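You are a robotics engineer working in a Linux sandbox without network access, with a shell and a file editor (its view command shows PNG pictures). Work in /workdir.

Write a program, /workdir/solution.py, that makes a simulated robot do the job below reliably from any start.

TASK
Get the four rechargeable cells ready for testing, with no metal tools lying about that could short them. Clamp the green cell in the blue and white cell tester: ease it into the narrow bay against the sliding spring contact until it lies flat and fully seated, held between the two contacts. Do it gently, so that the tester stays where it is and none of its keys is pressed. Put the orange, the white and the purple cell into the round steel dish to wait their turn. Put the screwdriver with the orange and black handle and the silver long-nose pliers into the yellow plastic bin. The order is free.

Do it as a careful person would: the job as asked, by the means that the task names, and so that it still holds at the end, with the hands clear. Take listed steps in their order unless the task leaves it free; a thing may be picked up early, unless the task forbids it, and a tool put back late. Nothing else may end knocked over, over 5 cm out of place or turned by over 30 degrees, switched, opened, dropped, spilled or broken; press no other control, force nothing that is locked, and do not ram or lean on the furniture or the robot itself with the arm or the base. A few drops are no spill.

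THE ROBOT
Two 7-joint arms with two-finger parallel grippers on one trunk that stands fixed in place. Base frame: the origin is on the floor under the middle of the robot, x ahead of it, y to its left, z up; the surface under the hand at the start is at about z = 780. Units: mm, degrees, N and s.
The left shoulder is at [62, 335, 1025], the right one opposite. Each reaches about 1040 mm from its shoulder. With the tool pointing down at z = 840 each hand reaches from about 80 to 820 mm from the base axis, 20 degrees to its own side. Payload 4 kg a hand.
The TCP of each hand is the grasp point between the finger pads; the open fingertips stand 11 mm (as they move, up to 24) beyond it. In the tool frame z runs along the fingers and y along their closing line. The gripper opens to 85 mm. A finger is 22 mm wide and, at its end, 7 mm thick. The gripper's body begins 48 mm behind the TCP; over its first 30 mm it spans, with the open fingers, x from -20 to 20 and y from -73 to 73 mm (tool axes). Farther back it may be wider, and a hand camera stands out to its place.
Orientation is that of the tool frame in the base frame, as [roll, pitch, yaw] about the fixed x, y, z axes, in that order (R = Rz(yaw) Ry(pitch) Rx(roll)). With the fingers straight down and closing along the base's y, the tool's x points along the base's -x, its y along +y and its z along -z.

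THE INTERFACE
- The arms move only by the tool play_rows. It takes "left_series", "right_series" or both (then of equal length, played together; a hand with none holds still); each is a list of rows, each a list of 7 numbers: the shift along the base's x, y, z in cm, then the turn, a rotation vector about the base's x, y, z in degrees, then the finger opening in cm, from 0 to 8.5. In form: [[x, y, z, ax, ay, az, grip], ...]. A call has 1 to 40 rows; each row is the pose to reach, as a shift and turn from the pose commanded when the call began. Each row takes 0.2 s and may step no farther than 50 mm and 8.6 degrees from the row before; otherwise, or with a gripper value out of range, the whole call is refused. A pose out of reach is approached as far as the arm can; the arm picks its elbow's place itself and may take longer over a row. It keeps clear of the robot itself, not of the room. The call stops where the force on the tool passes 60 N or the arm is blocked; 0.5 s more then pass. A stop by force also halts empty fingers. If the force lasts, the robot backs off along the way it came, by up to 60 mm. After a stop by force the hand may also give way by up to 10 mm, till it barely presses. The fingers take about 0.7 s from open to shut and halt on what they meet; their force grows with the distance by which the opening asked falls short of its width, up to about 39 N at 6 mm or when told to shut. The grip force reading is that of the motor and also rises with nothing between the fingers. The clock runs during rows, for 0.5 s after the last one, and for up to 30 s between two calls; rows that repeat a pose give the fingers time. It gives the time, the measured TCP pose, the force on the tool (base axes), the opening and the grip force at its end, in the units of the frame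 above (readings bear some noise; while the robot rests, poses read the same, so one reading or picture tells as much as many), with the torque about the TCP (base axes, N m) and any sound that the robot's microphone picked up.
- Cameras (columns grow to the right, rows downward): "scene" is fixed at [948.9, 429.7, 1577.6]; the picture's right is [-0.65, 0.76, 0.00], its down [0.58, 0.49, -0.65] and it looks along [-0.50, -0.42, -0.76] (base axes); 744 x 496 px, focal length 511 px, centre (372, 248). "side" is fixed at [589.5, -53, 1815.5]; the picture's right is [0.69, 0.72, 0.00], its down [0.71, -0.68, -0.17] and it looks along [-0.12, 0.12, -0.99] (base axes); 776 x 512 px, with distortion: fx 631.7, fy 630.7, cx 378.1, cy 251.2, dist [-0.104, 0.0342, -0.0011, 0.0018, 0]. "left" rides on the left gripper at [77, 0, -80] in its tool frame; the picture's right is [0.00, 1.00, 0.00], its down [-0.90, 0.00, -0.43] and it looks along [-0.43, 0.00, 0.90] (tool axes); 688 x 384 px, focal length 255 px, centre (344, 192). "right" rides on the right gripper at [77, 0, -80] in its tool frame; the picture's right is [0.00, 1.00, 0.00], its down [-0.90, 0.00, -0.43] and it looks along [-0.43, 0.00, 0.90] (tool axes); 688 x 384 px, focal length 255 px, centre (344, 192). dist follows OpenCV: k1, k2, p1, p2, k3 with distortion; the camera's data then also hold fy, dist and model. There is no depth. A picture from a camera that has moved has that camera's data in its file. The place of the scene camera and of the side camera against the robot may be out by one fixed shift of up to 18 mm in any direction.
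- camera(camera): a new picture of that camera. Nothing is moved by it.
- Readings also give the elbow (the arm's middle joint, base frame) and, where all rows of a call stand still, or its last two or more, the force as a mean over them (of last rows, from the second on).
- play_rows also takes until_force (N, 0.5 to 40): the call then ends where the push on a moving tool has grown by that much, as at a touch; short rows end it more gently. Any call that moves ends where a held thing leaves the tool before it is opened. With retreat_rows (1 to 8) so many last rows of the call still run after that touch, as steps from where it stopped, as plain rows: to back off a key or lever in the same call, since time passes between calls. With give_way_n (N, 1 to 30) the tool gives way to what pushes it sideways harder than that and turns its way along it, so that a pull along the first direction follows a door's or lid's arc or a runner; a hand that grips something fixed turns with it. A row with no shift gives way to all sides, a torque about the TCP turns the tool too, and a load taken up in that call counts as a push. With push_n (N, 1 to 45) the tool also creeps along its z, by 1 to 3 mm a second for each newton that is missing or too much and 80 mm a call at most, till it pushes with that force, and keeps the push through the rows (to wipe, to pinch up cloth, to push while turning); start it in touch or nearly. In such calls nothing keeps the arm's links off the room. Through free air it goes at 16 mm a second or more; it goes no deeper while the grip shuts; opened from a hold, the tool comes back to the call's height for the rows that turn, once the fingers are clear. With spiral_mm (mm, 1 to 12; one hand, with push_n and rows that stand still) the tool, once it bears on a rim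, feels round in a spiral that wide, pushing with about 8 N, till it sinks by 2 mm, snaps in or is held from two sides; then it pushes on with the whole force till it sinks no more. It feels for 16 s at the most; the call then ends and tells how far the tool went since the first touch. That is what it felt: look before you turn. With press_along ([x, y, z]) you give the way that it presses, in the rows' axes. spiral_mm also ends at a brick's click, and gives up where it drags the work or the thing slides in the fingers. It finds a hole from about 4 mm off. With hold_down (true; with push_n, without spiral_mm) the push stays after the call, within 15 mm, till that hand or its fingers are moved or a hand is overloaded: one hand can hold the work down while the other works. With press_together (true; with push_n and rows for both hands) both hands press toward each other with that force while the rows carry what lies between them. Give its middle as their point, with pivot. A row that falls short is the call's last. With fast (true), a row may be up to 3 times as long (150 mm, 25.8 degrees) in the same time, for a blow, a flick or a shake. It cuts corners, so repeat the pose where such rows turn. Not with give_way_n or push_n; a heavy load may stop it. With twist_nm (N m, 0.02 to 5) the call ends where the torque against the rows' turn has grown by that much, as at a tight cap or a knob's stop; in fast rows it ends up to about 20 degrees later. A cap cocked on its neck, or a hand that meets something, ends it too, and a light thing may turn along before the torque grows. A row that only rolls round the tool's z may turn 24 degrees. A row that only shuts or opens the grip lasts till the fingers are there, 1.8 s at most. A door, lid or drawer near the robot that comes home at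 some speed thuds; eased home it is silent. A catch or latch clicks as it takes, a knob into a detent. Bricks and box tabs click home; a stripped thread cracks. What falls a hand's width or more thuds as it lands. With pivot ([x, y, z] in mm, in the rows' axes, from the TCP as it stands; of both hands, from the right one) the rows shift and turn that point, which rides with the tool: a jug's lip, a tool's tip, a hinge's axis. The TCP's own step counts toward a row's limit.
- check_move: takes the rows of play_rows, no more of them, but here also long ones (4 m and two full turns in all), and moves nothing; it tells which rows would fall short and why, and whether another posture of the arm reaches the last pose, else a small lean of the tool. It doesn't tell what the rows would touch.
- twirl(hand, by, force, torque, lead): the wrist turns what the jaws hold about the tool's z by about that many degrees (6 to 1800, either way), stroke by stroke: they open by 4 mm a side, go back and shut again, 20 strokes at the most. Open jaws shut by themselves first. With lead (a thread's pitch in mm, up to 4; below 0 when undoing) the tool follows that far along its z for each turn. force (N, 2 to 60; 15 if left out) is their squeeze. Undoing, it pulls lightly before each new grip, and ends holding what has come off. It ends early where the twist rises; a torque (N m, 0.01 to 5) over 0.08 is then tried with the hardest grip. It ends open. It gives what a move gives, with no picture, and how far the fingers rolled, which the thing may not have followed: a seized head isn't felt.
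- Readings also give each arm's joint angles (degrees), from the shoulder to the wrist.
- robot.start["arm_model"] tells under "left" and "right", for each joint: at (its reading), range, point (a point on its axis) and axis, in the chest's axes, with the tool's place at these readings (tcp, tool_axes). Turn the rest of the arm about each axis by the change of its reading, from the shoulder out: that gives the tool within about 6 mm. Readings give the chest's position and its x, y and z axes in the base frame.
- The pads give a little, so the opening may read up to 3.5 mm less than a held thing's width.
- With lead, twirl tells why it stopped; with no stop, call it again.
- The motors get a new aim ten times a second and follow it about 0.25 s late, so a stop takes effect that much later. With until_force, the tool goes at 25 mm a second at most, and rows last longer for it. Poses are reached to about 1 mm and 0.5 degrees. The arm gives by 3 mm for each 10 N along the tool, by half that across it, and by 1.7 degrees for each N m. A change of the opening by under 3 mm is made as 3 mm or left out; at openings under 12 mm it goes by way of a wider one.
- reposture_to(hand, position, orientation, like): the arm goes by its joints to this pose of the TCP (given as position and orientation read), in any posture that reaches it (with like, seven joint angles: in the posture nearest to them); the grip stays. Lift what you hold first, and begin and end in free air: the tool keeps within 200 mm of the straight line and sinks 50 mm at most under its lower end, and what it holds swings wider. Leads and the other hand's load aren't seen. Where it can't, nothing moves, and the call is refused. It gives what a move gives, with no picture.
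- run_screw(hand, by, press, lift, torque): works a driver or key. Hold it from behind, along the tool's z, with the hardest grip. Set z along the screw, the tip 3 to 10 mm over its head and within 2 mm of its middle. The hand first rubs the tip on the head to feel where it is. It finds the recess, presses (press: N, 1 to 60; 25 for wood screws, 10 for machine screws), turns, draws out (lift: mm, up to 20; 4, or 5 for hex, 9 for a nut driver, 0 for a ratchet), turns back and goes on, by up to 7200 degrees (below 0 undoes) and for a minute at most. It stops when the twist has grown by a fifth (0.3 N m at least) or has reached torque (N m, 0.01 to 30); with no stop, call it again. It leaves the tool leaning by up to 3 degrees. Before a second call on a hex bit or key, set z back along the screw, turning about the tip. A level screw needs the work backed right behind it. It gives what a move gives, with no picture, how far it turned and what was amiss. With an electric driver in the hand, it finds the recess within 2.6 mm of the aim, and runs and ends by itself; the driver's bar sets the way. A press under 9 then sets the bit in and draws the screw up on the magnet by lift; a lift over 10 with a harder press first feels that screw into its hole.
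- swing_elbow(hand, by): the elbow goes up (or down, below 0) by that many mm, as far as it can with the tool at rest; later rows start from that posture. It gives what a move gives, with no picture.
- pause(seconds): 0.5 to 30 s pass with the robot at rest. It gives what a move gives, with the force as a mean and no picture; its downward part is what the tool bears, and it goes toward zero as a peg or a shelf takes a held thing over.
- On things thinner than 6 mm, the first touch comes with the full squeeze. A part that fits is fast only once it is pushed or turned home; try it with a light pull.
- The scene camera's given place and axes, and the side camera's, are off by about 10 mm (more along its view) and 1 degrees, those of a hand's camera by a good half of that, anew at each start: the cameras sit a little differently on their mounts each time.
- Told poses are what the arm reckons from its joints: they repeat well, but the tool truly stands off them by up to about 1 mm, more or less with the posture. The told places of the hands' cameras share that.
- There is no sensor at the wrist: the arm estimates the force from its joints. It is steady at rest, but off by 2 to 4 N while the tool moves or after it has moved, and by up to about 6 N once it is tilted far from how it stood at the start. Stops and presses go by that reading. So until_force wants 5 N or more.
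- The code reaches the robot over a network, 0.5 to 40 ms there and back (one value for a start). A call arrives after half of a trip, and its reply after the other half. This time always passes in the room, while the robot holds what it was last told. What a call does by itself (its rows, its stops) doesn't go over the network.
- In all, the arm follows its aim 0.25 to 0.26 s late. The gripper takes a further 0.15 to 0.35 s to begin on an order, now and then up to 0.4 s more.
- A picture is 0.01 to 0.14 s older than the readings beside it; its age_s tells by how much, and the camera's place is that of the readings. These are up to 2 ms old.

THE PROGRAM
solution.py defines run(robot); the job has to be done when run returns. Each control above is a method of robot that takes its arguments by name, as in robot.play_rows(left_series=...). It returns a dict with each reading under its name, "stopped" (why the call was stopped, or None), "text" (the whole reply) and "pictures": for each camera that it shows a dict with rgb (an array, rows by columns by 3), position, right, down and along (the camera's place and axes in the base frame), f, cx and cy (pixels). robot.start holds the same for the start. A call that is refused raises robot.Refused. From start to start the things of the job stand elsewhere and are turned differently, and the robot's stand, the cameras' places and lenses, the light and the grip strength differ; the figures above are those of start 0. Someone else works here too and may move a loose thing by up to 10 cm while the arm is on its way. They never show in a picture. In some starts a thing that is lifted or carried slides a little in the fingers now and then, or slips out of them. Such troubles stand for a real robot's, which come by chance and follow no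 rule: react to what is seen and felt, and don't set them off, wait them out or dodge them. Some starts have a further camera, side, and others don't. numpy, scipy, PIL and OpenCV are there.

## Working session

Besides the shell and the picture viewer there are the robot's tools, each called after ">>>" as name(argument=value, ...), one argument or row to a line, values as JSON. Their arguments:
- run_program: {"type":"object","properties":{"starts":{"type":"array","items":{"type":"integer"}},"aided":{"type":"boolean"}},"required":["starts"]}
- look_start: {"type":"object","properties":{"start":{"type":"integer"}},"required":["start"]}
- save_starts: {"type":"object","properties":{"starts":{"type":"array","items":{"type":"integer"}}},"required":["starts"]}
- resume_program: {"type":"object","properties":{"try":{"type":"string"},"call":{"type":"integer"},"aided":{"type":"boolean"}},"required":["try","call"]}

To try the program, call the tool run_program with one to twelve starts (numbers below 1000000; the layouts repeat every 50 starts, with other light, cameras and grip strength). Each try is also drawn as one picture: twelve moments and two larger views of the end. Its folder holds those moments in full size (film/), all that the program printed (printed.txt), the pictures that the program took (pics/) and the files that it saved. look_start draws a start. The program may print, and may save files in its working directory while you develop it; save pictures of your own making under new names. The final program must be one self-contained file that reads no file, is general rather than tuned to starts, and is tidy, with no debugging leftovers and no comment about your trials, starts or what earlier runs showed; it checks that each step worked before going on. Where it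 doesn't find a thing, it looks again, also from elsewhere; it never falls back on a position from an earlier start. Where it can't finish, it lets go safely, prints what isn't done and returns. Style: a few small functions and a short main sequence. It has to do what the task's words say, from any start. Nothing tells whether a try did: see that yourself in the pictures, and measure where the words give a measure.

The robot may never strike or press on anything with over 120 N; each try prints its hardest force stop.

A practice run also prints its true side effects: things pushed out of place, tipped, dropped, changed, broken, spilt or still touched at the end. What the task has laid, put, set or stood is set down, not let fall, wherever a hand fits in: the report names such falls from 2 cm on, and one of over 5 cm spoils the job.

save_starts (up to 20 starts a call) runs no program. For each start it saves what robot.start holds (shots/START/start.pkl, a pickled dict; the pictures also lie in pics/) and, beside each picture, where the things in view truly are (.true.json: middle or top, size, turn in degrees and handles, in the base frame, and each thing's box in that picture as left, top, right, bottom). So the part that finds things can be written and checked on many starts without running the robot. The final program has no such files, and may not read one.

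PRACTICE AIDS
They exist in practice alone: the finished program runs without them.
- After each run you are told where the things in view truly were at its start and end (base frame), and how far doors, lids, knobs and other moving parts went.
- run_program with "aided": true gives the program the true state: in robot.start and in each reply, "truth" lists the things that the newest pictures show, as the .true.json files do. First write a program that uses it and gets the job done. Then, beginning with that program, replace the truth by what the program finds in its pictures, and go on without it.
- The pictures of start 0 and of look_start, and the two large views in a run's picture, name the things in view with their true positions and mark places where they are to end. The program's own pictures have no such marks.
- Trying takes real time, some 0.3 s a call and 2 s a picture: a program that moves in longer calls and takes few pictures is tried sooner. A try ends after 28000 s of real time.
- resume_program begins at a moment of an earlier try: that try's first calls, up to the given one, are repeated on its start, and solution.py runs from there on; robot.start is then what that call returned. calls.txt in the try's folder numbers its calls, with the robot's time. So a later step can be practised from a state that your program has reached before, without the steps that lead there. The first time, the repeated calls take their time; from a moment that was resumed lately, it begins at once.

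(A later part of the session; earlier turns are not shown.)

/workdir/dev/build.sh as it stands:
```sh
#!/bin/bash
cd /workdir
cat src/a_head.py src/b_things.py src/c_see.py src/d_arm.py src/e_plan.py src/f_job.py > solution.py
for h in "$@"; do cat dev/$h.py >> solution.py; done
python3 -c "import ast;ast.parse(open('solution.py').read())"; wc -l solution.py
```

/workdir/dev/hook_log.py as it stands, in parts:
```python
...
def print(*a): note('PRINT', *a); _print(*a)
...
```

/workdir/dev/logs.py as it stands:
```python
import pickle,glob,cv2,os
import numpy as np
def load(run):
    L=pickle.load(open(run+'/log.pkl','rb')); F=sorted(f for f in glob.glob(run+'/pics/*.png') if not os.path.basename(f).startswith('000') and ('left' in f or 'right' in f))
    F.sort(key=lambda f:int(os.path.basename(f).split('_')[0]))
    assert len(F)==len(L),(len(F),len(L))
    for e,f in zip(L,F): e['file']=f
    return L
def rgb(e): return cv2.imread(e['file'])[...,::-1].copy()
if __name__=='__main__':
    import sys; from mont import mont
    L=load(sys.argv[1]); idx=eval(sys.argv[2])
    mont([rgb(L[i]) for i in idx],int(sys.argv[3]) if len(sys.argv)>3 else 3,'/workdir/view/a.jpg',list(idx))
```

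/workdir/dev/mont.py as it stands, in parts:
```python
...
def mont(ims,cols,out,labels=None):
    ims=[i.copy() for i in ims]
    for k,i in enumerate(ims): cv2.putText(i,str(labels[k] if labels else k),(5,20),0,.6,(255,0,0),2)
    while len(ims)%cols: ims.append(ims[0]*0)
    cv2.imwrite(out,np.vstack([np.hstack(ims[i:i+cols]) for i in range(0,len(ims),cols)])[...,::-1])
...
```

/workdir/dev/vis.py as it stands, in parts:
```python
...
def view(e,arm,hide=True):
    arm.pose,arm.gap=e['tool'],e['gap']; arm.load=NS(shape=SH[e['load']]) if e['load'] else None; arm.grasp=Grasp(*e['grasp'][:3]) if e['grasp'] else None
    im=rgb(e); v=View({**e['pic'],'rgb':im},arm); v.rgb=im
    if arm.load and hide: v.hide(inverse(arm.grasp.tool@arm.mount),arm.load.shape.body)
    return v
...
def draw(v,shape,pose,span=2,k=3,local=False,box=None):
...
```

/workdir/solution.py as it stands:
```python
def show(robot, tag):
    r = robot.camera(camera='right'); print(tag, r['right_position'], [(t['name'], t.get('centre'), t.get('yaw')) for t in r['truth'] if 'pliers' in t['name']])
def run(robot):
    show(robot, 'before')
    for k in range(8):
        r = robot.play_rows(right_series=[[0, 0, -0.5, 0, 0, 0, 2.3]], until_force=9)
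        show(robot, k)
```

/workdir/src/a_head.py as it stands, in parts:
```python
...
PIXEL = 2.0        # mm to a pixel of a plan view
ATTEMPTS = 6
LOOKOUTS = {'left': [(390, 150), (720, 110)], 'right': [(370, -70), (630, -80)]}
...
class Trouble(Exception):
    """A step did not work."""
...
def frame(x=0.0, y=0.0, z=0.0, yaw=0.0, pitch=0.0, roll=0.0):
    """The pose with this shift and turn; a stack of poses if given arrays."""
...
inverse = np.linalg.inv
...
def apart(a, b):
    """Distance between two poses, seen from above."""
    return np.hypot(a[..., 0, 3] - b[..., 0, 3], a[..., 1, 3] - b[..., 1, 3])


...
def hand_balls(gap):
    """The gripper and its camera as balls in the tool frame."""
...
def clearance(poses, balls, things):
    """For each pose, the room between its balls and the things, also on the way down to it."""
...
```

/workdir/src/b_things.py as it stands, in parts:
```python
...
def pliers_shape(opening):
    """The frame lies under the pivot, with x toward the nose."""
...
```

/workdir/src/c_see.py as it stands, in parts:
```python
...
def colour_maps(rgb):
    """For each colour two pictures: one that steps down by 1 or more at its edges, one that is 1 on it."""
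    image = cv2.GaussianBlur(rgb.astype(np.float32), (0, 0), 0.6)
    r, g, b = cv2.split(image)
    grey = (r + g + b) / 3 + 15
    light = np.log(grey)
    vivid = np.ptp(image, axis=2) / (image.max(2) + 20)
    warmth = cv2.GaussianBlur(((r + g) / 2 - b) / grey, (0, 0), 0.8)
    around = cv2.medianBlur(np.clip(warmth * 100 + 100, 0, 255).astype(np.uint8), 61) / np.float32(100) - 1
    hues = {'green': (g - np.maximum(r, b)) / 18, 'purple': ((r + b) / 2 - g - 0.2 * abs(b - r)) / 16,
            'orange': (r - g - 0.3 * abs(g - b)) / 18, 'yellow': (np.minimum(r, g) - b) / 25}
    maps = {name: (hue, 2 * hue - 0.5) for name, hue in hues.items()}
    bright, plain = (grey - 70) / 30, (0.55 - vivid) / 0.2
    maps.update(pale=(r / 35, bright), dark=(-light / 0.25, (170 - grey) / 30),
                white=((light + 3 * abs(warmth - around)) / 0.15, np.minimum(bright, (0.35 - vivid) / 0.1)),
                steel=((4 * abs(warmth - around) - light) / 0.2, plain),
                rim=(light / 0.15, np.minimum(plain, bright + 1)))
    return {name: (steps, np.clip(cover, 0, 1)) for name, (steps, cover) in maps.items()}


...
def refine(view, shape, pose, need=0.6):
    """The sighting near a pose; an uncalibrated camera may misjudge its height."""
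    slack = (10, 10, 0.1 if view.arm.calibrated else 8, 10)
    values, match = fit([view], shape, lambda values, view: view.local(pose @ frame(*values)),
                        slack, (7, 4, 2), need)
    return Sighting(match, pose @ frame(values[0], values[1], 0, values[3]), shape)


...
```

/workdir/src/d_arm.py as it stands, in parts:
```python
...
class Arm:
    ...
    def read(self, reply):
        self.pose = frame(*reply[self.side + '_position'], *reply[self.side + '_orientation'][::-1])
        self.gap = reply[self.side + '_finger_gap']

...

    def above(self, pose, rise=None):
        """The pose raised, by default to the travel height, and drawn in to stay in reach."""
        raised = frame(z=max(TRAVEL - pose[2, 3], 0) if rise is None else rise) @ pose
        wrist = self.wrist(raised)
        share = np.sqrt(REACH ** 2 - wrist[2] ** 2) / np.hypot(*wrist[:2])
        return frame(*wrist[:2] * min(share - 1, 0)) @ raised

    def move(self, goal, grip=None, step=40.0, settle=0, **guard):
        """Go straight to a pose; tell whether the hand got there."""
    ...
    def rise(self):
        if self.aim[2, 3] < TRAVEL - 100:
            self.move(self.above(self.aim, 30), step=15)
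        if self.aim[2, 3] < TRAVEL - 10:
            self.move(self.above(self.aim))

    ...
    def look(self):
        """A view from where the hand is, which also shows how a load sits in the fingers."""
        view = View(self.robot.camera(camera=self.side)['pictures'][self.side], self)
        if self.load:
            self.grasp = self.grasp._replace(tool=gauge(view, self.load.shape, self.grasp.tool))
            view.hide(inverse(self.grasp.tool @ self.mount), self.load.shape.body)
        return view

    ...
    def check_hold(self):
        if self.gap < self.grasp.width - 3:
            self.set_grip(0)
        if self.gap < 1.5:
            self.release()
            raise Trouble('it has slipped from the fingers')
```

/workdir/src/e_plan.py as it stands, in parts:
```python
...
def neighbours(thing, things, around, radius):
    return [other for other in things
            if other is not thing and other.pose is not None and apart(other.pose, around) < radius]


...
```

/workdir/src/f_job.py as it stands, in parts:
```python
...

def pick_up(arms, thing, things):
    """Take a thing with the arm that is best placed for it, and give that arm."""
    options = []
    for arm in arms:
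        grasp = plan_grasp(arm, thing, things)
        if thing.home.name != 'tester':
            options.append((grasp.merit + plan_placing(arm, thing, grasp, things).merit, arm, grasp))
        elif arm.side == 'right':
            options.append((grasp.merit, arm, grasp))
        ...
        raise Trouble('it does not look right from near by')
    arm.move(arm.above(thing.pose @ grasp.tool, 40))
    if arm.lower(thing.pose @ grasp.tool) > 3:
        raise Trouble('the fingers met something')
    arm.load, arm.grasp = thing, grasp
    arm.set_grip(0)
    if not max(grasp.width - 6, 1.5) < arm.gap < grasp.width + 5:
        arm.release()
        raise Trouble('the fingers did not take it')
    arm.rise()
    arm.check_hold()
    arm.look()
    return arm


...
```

>>> resume_program(
  try="012_start4",
  call=46,
  aided=true,
)

```text
start 4: the program crashed; ended at 147 s after 1 calls; force stops 0; side effects: none; picture: runs/015_start4/film.png
truly, at the start (base frame, mm): green rechargeable cell middle [260.0, -38.0, 787.0], turned -138.0 degrees; cell tester bay top [414.0, -207.0, 798.0], turned -78.0 degrees; orange rechargeable cell middle [291.0, -122.0, 787.0], turned 71.0 degrees; steel parts dish middle [578.0, 127.0, 801.0], turned 7.0 degrees; white rechargeable cell middle [575.0, -159.0, 787.0], turned -147.0 degrees; purple rechargeable cell middle [370.0, -110.0, 787.0], turned -90.0 degrees; cross screwdriver middle [519.0, -56.0, 795.0], turned -10.0 degrees; hardware bin middle [335.0, 115.0, 842.0], turned -90.0 degrees; long-nose pliers middle [710.0, 40.0, 783.0], turned 0.0 degrees; tester off button middle [408.0, -229.0, 800.0], slid to -0.0 (shut 0.0, open 2.0); tester zero button middle [420.0, -226.0, 800.0], slid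 to -0.0 (shut 0.0, open 2.0); tester hold button middle [432.0, -225.0, 800.0], slid to -0.0 (shut 0.0, open 2.0); tester test button middle [445.0, -223.0, 800.0], slid to -0.0 (shut 0.0, open 2.0); tester on button middle [459.0, -221.0, 800.0], slid to -0.0 (shut 0.0, open 2.0); inlet wire middle [314.0, -343.0, 817.0]; earth wire middle [325.0, -333.0, 806.0]
truly, at the end (base frame, mm): green rechargeable cell middle [260.0, -38.0, 787.0], turned -138.0 degrees; cell tester bay top [414.0, -207.0, 798.0], turned -78.0 degrees; orange rechargeable cell middle [291.0, -122.0, 787.0], turned 71.0 degrees; steel parts dish middle [578.0, 127.0, 801.0], turned 7.0 degrees; white rechargeable cell middle [575.0, -159.0, 787.0], turned -147.0 degrees; purple rechargeable cell middle [370.0, -110.0, 787.0], turned -90.0 degrees; cross screwdriver middle [519.0, -56.0, 795.0], turned -10.0 degrees; hardware bin middle [335.0, 115.0, 842.0], turned -90.0 degrees; long-nose pliers middle [716.0, 81.0, 784.0], turned 20.0 degrees; pliers handle middle [693.0, 64.0, 784.0], turned to 5.9 degrees (shut 0.0, open 28.0); ink pad middle [870.0, 10.0, 788.0], turned -90.0 degrees; index card middle [730.0, -160.0, 781.0], turned -82.0 degrees; alcohol spray middle [890.0, -130.0, 892.0], turned -90.0 degrees; rubber stamp middle [910.0, 120.0, 819.0], turned -90.0 degrees; alcohol spray trigger middle [890.0, -99.0, 960.0], turned to -0.0 degrees (shut 0.0, open 20.0); lid middle [571.0, -246.0, 806.0], turned -90.0 degrees
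truly, parts that move: tester off button slides from 0 (shut) to 2 (open) mm: -0 at the start, -0 to -0 on the way, -0 at the end; tester zero button slides from 0 (shut) to 2 (open) mm: -0 at the start, -0 to -0 on the way, -0 at the end; tester hold button slides from 0 (shut) to 2 (open) mm: -0 at the start, -0 to -0 on the way, -0 at the end; tester test button slides from 0 (shut) to 2 (open) mm: -0 at the start, -0 to -0 on the way, -0 at the end; tester on button slides from 0 (shut) to 2 (open) mm: -0 at the start, -0 to -0 on the way, -0 at the end; pliers handle turns from 0 (shut) to 28 (open) degrees: -0 at the start, -0 to 5.9 on the way, 5.9 at the end; alcohol spray trigger turns from 0 (shut) to 20 (open) degrees: -0 at the start, -0 to -0 on the way, -0 at the end
Traceback (most recent call last):
  File "solution.py", line 4, in run
    show(robot, 'before')
    ~~~~^^^^^^^^^^^^^^^^^
  File "solution.py", line 2, in show
    r = robot.camera(camera='right'); print(tag, r['right_position'], [(t['name'], t.get('centre'), t.get('yaw')) for t in r['truth'] if 'pliers' in t['name']])
                                                 ~^^^^^^^^^^^^^^^^^^
KeyError: 'right_position'
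```

```bash
cd /workdir/dev; cat > d2.py <<'E'
from vis import *
out=[];lab=[]
for run,i,P in (('012_start11',18,None),('012_start11',23,None),('012_start4',20,None),('012_start4',20,frame(610.4,205.1,780,-0.75)),('012_start4',27,None)):
    e=load('/workdir/runs/'+run)[i]; arm=NS(mount=e['mount'],calibrated=True); v=view(e,arm)
    T=P if P is not None else e['known']['pliers']
    ss=[refine(v,pliers_shape(o),T,0.3) for o in (0,7,14)]; s=max(ss,key=lambda s:s.match); print(run,i,[round(s.match,2) for s in ss],apart(s.pose,T))
    out+=[draw(v,s.shape,s.pose,box=500)]
    rgb0=v.rgb; st=v.maps['steel'][0]; v.rgb=cv2.cvtColor(np.clip((st-np.median(st))*30+100,0,255).astype(np.uint8),cv2.COLOR_GRAY2RGB); out+=[draw(v,s.shape,s.pose,box=500)]
mont(out,4,'/workdir/view/a.jpg',list(range(len(out))))
E
python3 d2.py; cat c6.py
```

```text
012_start11 18 [np.float64(0.54), np.float64(0.47), np.float64(0.35)] 7.7611908762942905
012_start11 23 [np.float64(0.73), np.float64(0.48), np.float64(0.4)] 1.7580400218613808
012_start4 20 [np.float64(0.43), np.float64(0.58), np.float64(0.67)] 0.7786027414800526
012_start4 20 [np.float64(0.58), np.float64(0.62), np.float64(0.66)] 5.0696352672296765
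012_start4 27 [np.float64(0.54), np.float64(0.71), np.float64(0.7)] 5.8508753163692395
# true and false matches of things in logged pictures
from vis import *
from multiprocessing import Pool
cv2.setNumThreads(1)
names=sys.argv[1].split(','); sel=sys.argv[2]
def one(r):
    L=load(r); A=arms_of(r); out=[]; last={}
    for i,e in enumerate(L):
        for n in names:
            T=tpose(e,n)
            if T is not None: last[n]=T
        survey=i<4
        for n in names:
            if e['load']==n: continue
            hover=e['job']==n and 'pick_up' in e['tag']; placed=e['job']==n and ('put_away' in e['tag'] or 'seat' in e['tag']); final=e['job'] is None and i>12
            kind='survey' if survey else 'hover' if hover else 'placed' if placed else 'final' if final else None
            if kind is None or kind not in sel: continue
            v=view(e,A[e['side']]); T=tpose(e,n); ref=T if T is not None else last.get(n)
            if kind!='survey' and T is None: continue
            z=780 if kind=='survey' else round(T[2,3]); cam=(v.tool@v.arm.mount)[:3,3]
            c=np.r_[cam[:2],z] if kind=='survey' else np.r_[T[:2,3],z]
            t0=time.time(); cs=candidates(v,SH[n],c,260 if kind=='survey' else 130); rs=[refine(v,SH[n],p@frame(yaw=f)) for p in cs for f in ((0,180) if 'cell' in n else (0,))]; dt=time.time()-t0
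            good=lambda p:T is not None and np.hypot(*err(n,T,p)[:2])<6 and abs(err(n,T,p)[2])<10
            tm=max([(m,err(n,T,p)) for m,p in rs if good(p)],key=lambda a:a[0],default=(0,np.zeros(3)))
            fm=max([(m,p) for m,p in rs if not good(p)],key=lambda a:a[0],default=(0,np.eye(4)))
            inside=T is not None and np.hypot(*(T[:2,3]-c[:2]))<230 and v.shows(v.pixels(carry(v.local(T),np.vstack([l.points for l in SH[n].edges])))).mean()>.75
            out.append(dict(r=r,i=i,n=n,kind=kind,inside=inside,tm=tm[0],err=tm[1],fm=fm[0],fp=fm[1],T=T,dt=dt,own=refine(v,SH[n],T)[0] if T is not None else 0,dist=np.linalg.norm(v.local(T)[:3,3]) if T is not None else 0))
    return out
O=sum(Pool(2).map(one,sorted(glob.glob('runs/01[01]_*'))),[]); pickle.dump(O,open('/tmp/c6.pkl','wb'))
for n in names:
    for kind in ('survey','hover','placed','final'):
        o=[x for x in O if x['n']==n and x['kind']==kind]; g=[x for x in o if x['inside']]
        if not g: continue
        tm=np.array([x['tm'] for x in g]); E=np.array([x['err'] for x in g if x['tm']>.5]).reshape(-1,3)
        print(f'{n[:7]:7s} {kind:6s} n{len(g)} true',np.percentile(tm,[0,10,25,50]).round(2),'own',np.percentile([x['own'] for x in g],[0,10]).round(2),'false',np.percentile([x['fm'] for x in o],[50,90,100]).round(2),'err',E.mean(0).round(1),E.std(0).round(1),f"t{np.mean([x['dt'] for x in o]):.1f}")
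```

View /workdir/view/a.jpg

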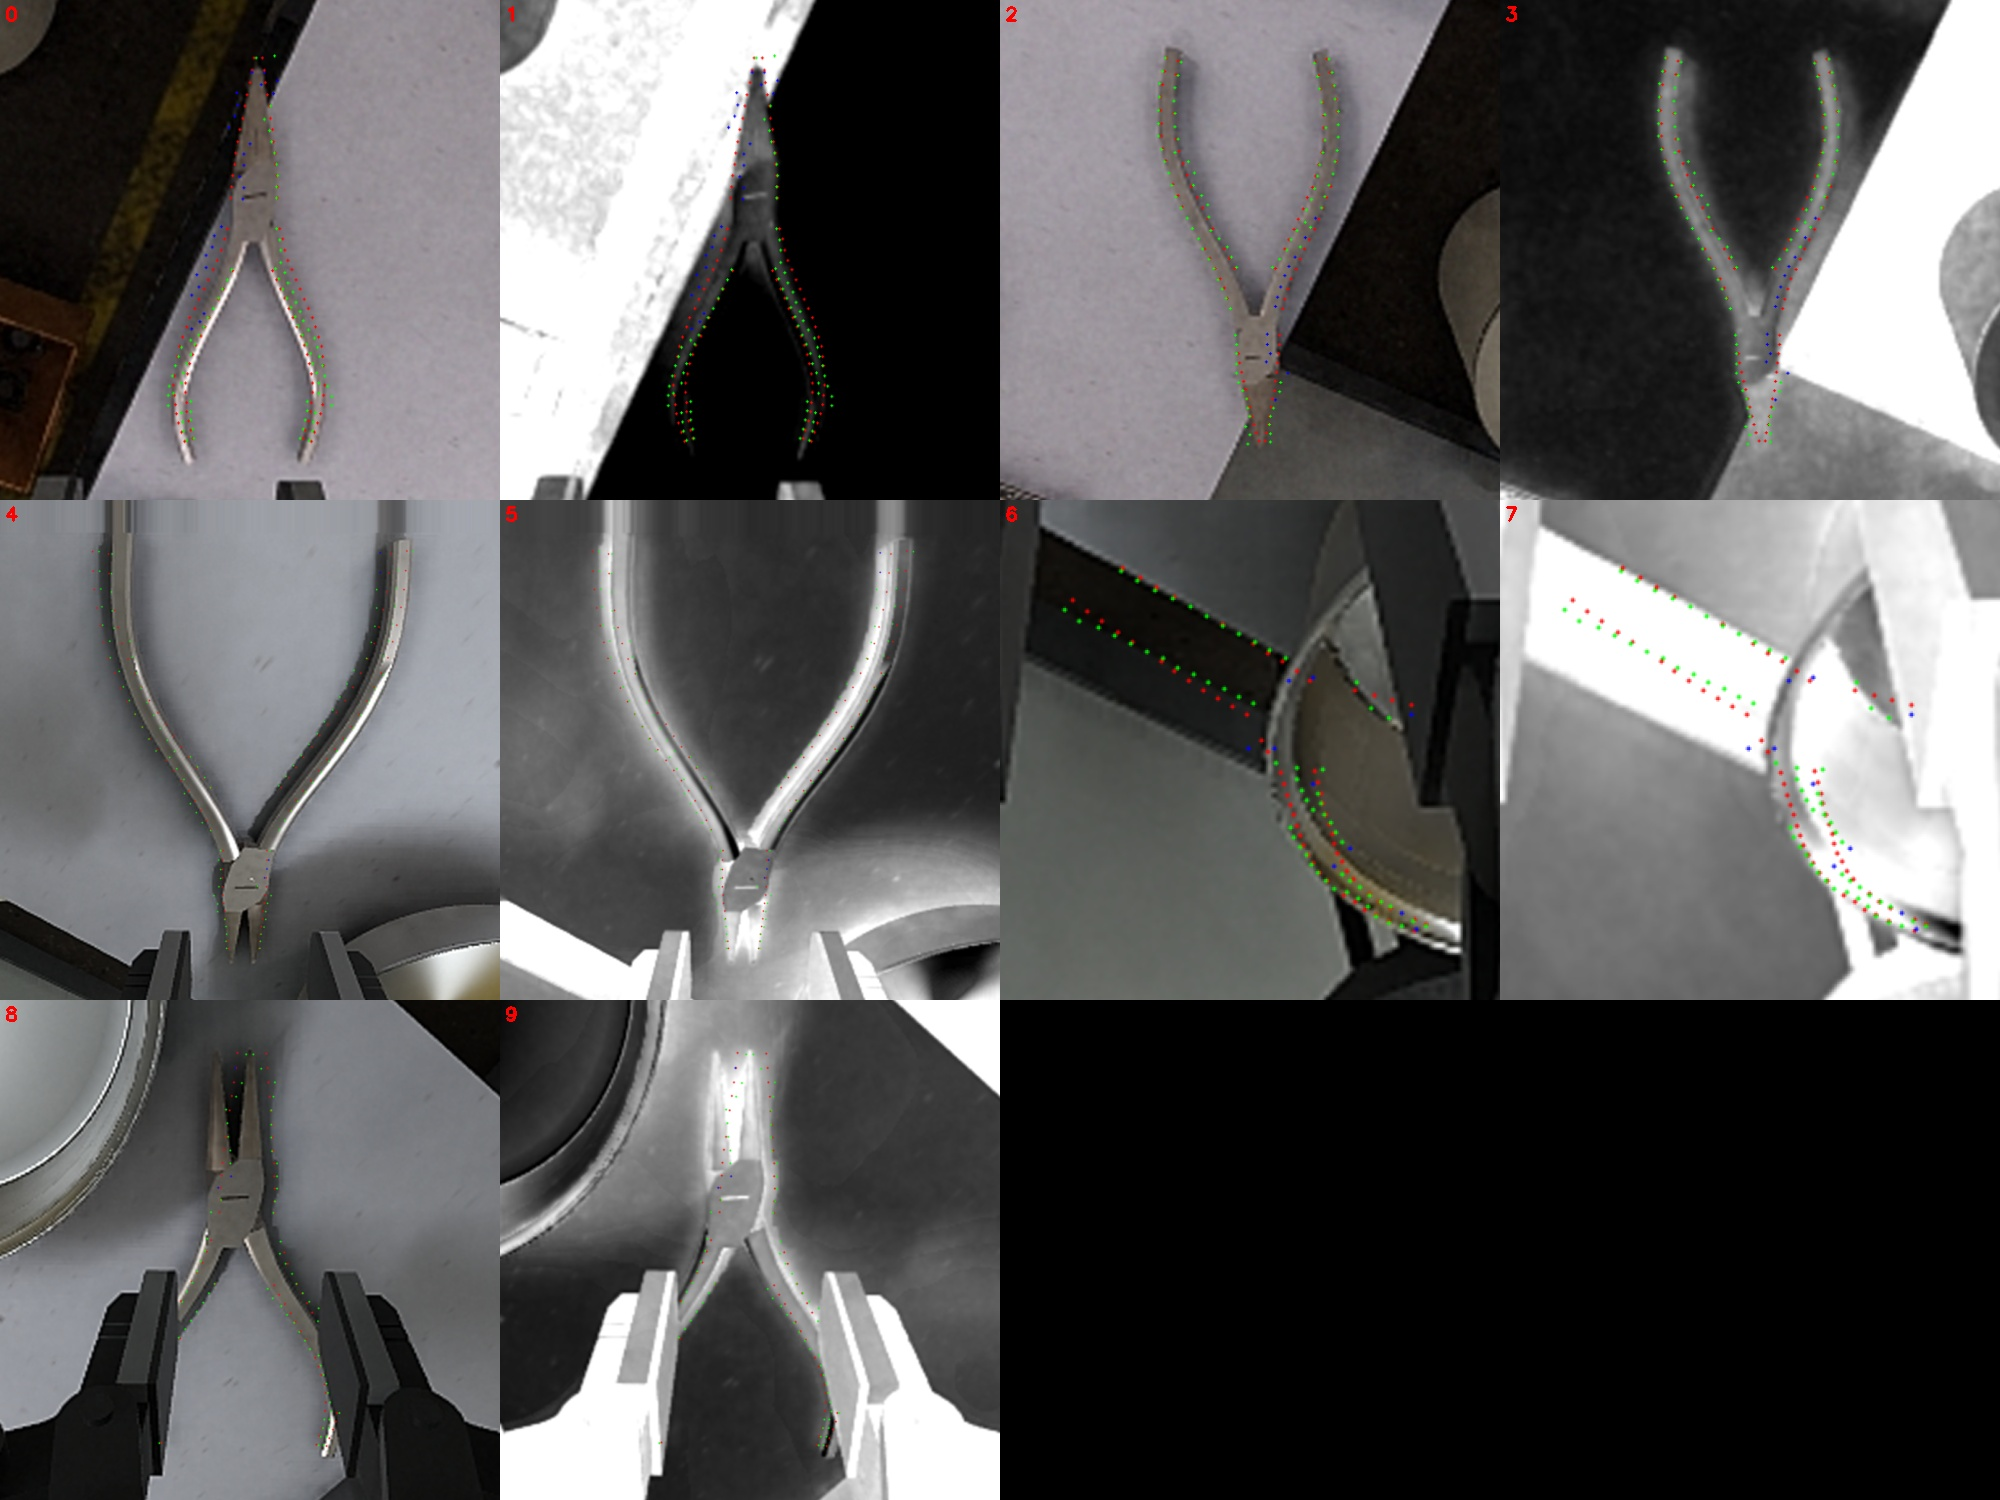

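```bash
cd /workdir; python3 - <<'E'
import re
p='src/f_job.py'; s=open(p).read()
s=s.replace('''def pick_up(arms, thing, things):''','''def lift(arm, things):
    """Lift the load and, as far as the way is clear, draw it in from the bench's near and left edges."""
    middle = np.mean([thing.pose[:2, 3] for thing in things if thing.pose is not None], 0)
    shift = np.clip(middle - arm.aim[:2, 3], (0, -120), (80, 0))
    way = np.array([arm.above(frame(*shift * share) @ arm.aim, 45 + 25 * share) for share in np.linspace(0, 1, 6)])
    around = neighbours(arm.load, things, arm.aim, 400)
    room = np.minimum(clearance(way, hand_balls(arm.gap), around),
                      clearance(way @ inverse(arm.grasp.tool), arm.load.shape.body, around))
    arm.move(way[0], step=15)
    arm.move(way[np.cumprod(room[1:] > 6).sum()], step=25)
    arm.rise()
    arm.check_hold()
    arm.look()


def pick_up(arms, thing, things):''')
s=s.replace('''        raise Trouble('the fingers did not take it')
    arm.rise()
    arm.check_hold()
    arm.look()
''','''        raise Trouble('the fingers did not take it')
    lift(arm, things)
''')
open(p,'w').write(s)
p='src/a_head.py'; s=open(p).read(); s=s.replace('ATTEMPTS = 6','ATTEMPTS = 8'); open(p,'w').write(s)
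p='src/c_see.py'; s=open(p).read()
s=s.replace("steel=((4 * abs(warmth - around) - light) / 0.2, plain),","steel=((4 * abs(warmth - around) - light) / 0.2, np.minimum(plain, bright + 1)),")
open(p,'w').write(s)
E
sed -i 's/^def above/def above/' src/d_arm.py; grep -n "def above" -A7 src/d_arm.py; dev/build.sh tr hook_log
```

```text
35:    def above(self, pose, rise=None):
36-        """The pose raised, by default to the travel height, and drawn in to stay in reach."""
37-        raised = frame(z=max(TRAVEL - pose[2, 3], 0) if rise is None else rise) @ pose
38-        wrist = self.wrist(raised)
39-        share = np.sqrt(REACH ** 2 - wrist[2] ** 2) / np.hypot(*wrist[:2])
40-        return frame(*wrist[:2] * min(share - 1, 0)) @ raised
41-
42-    def move(self, goal, grip=None, step=40.0, settle=0, **guard):
1006 solution.py
```

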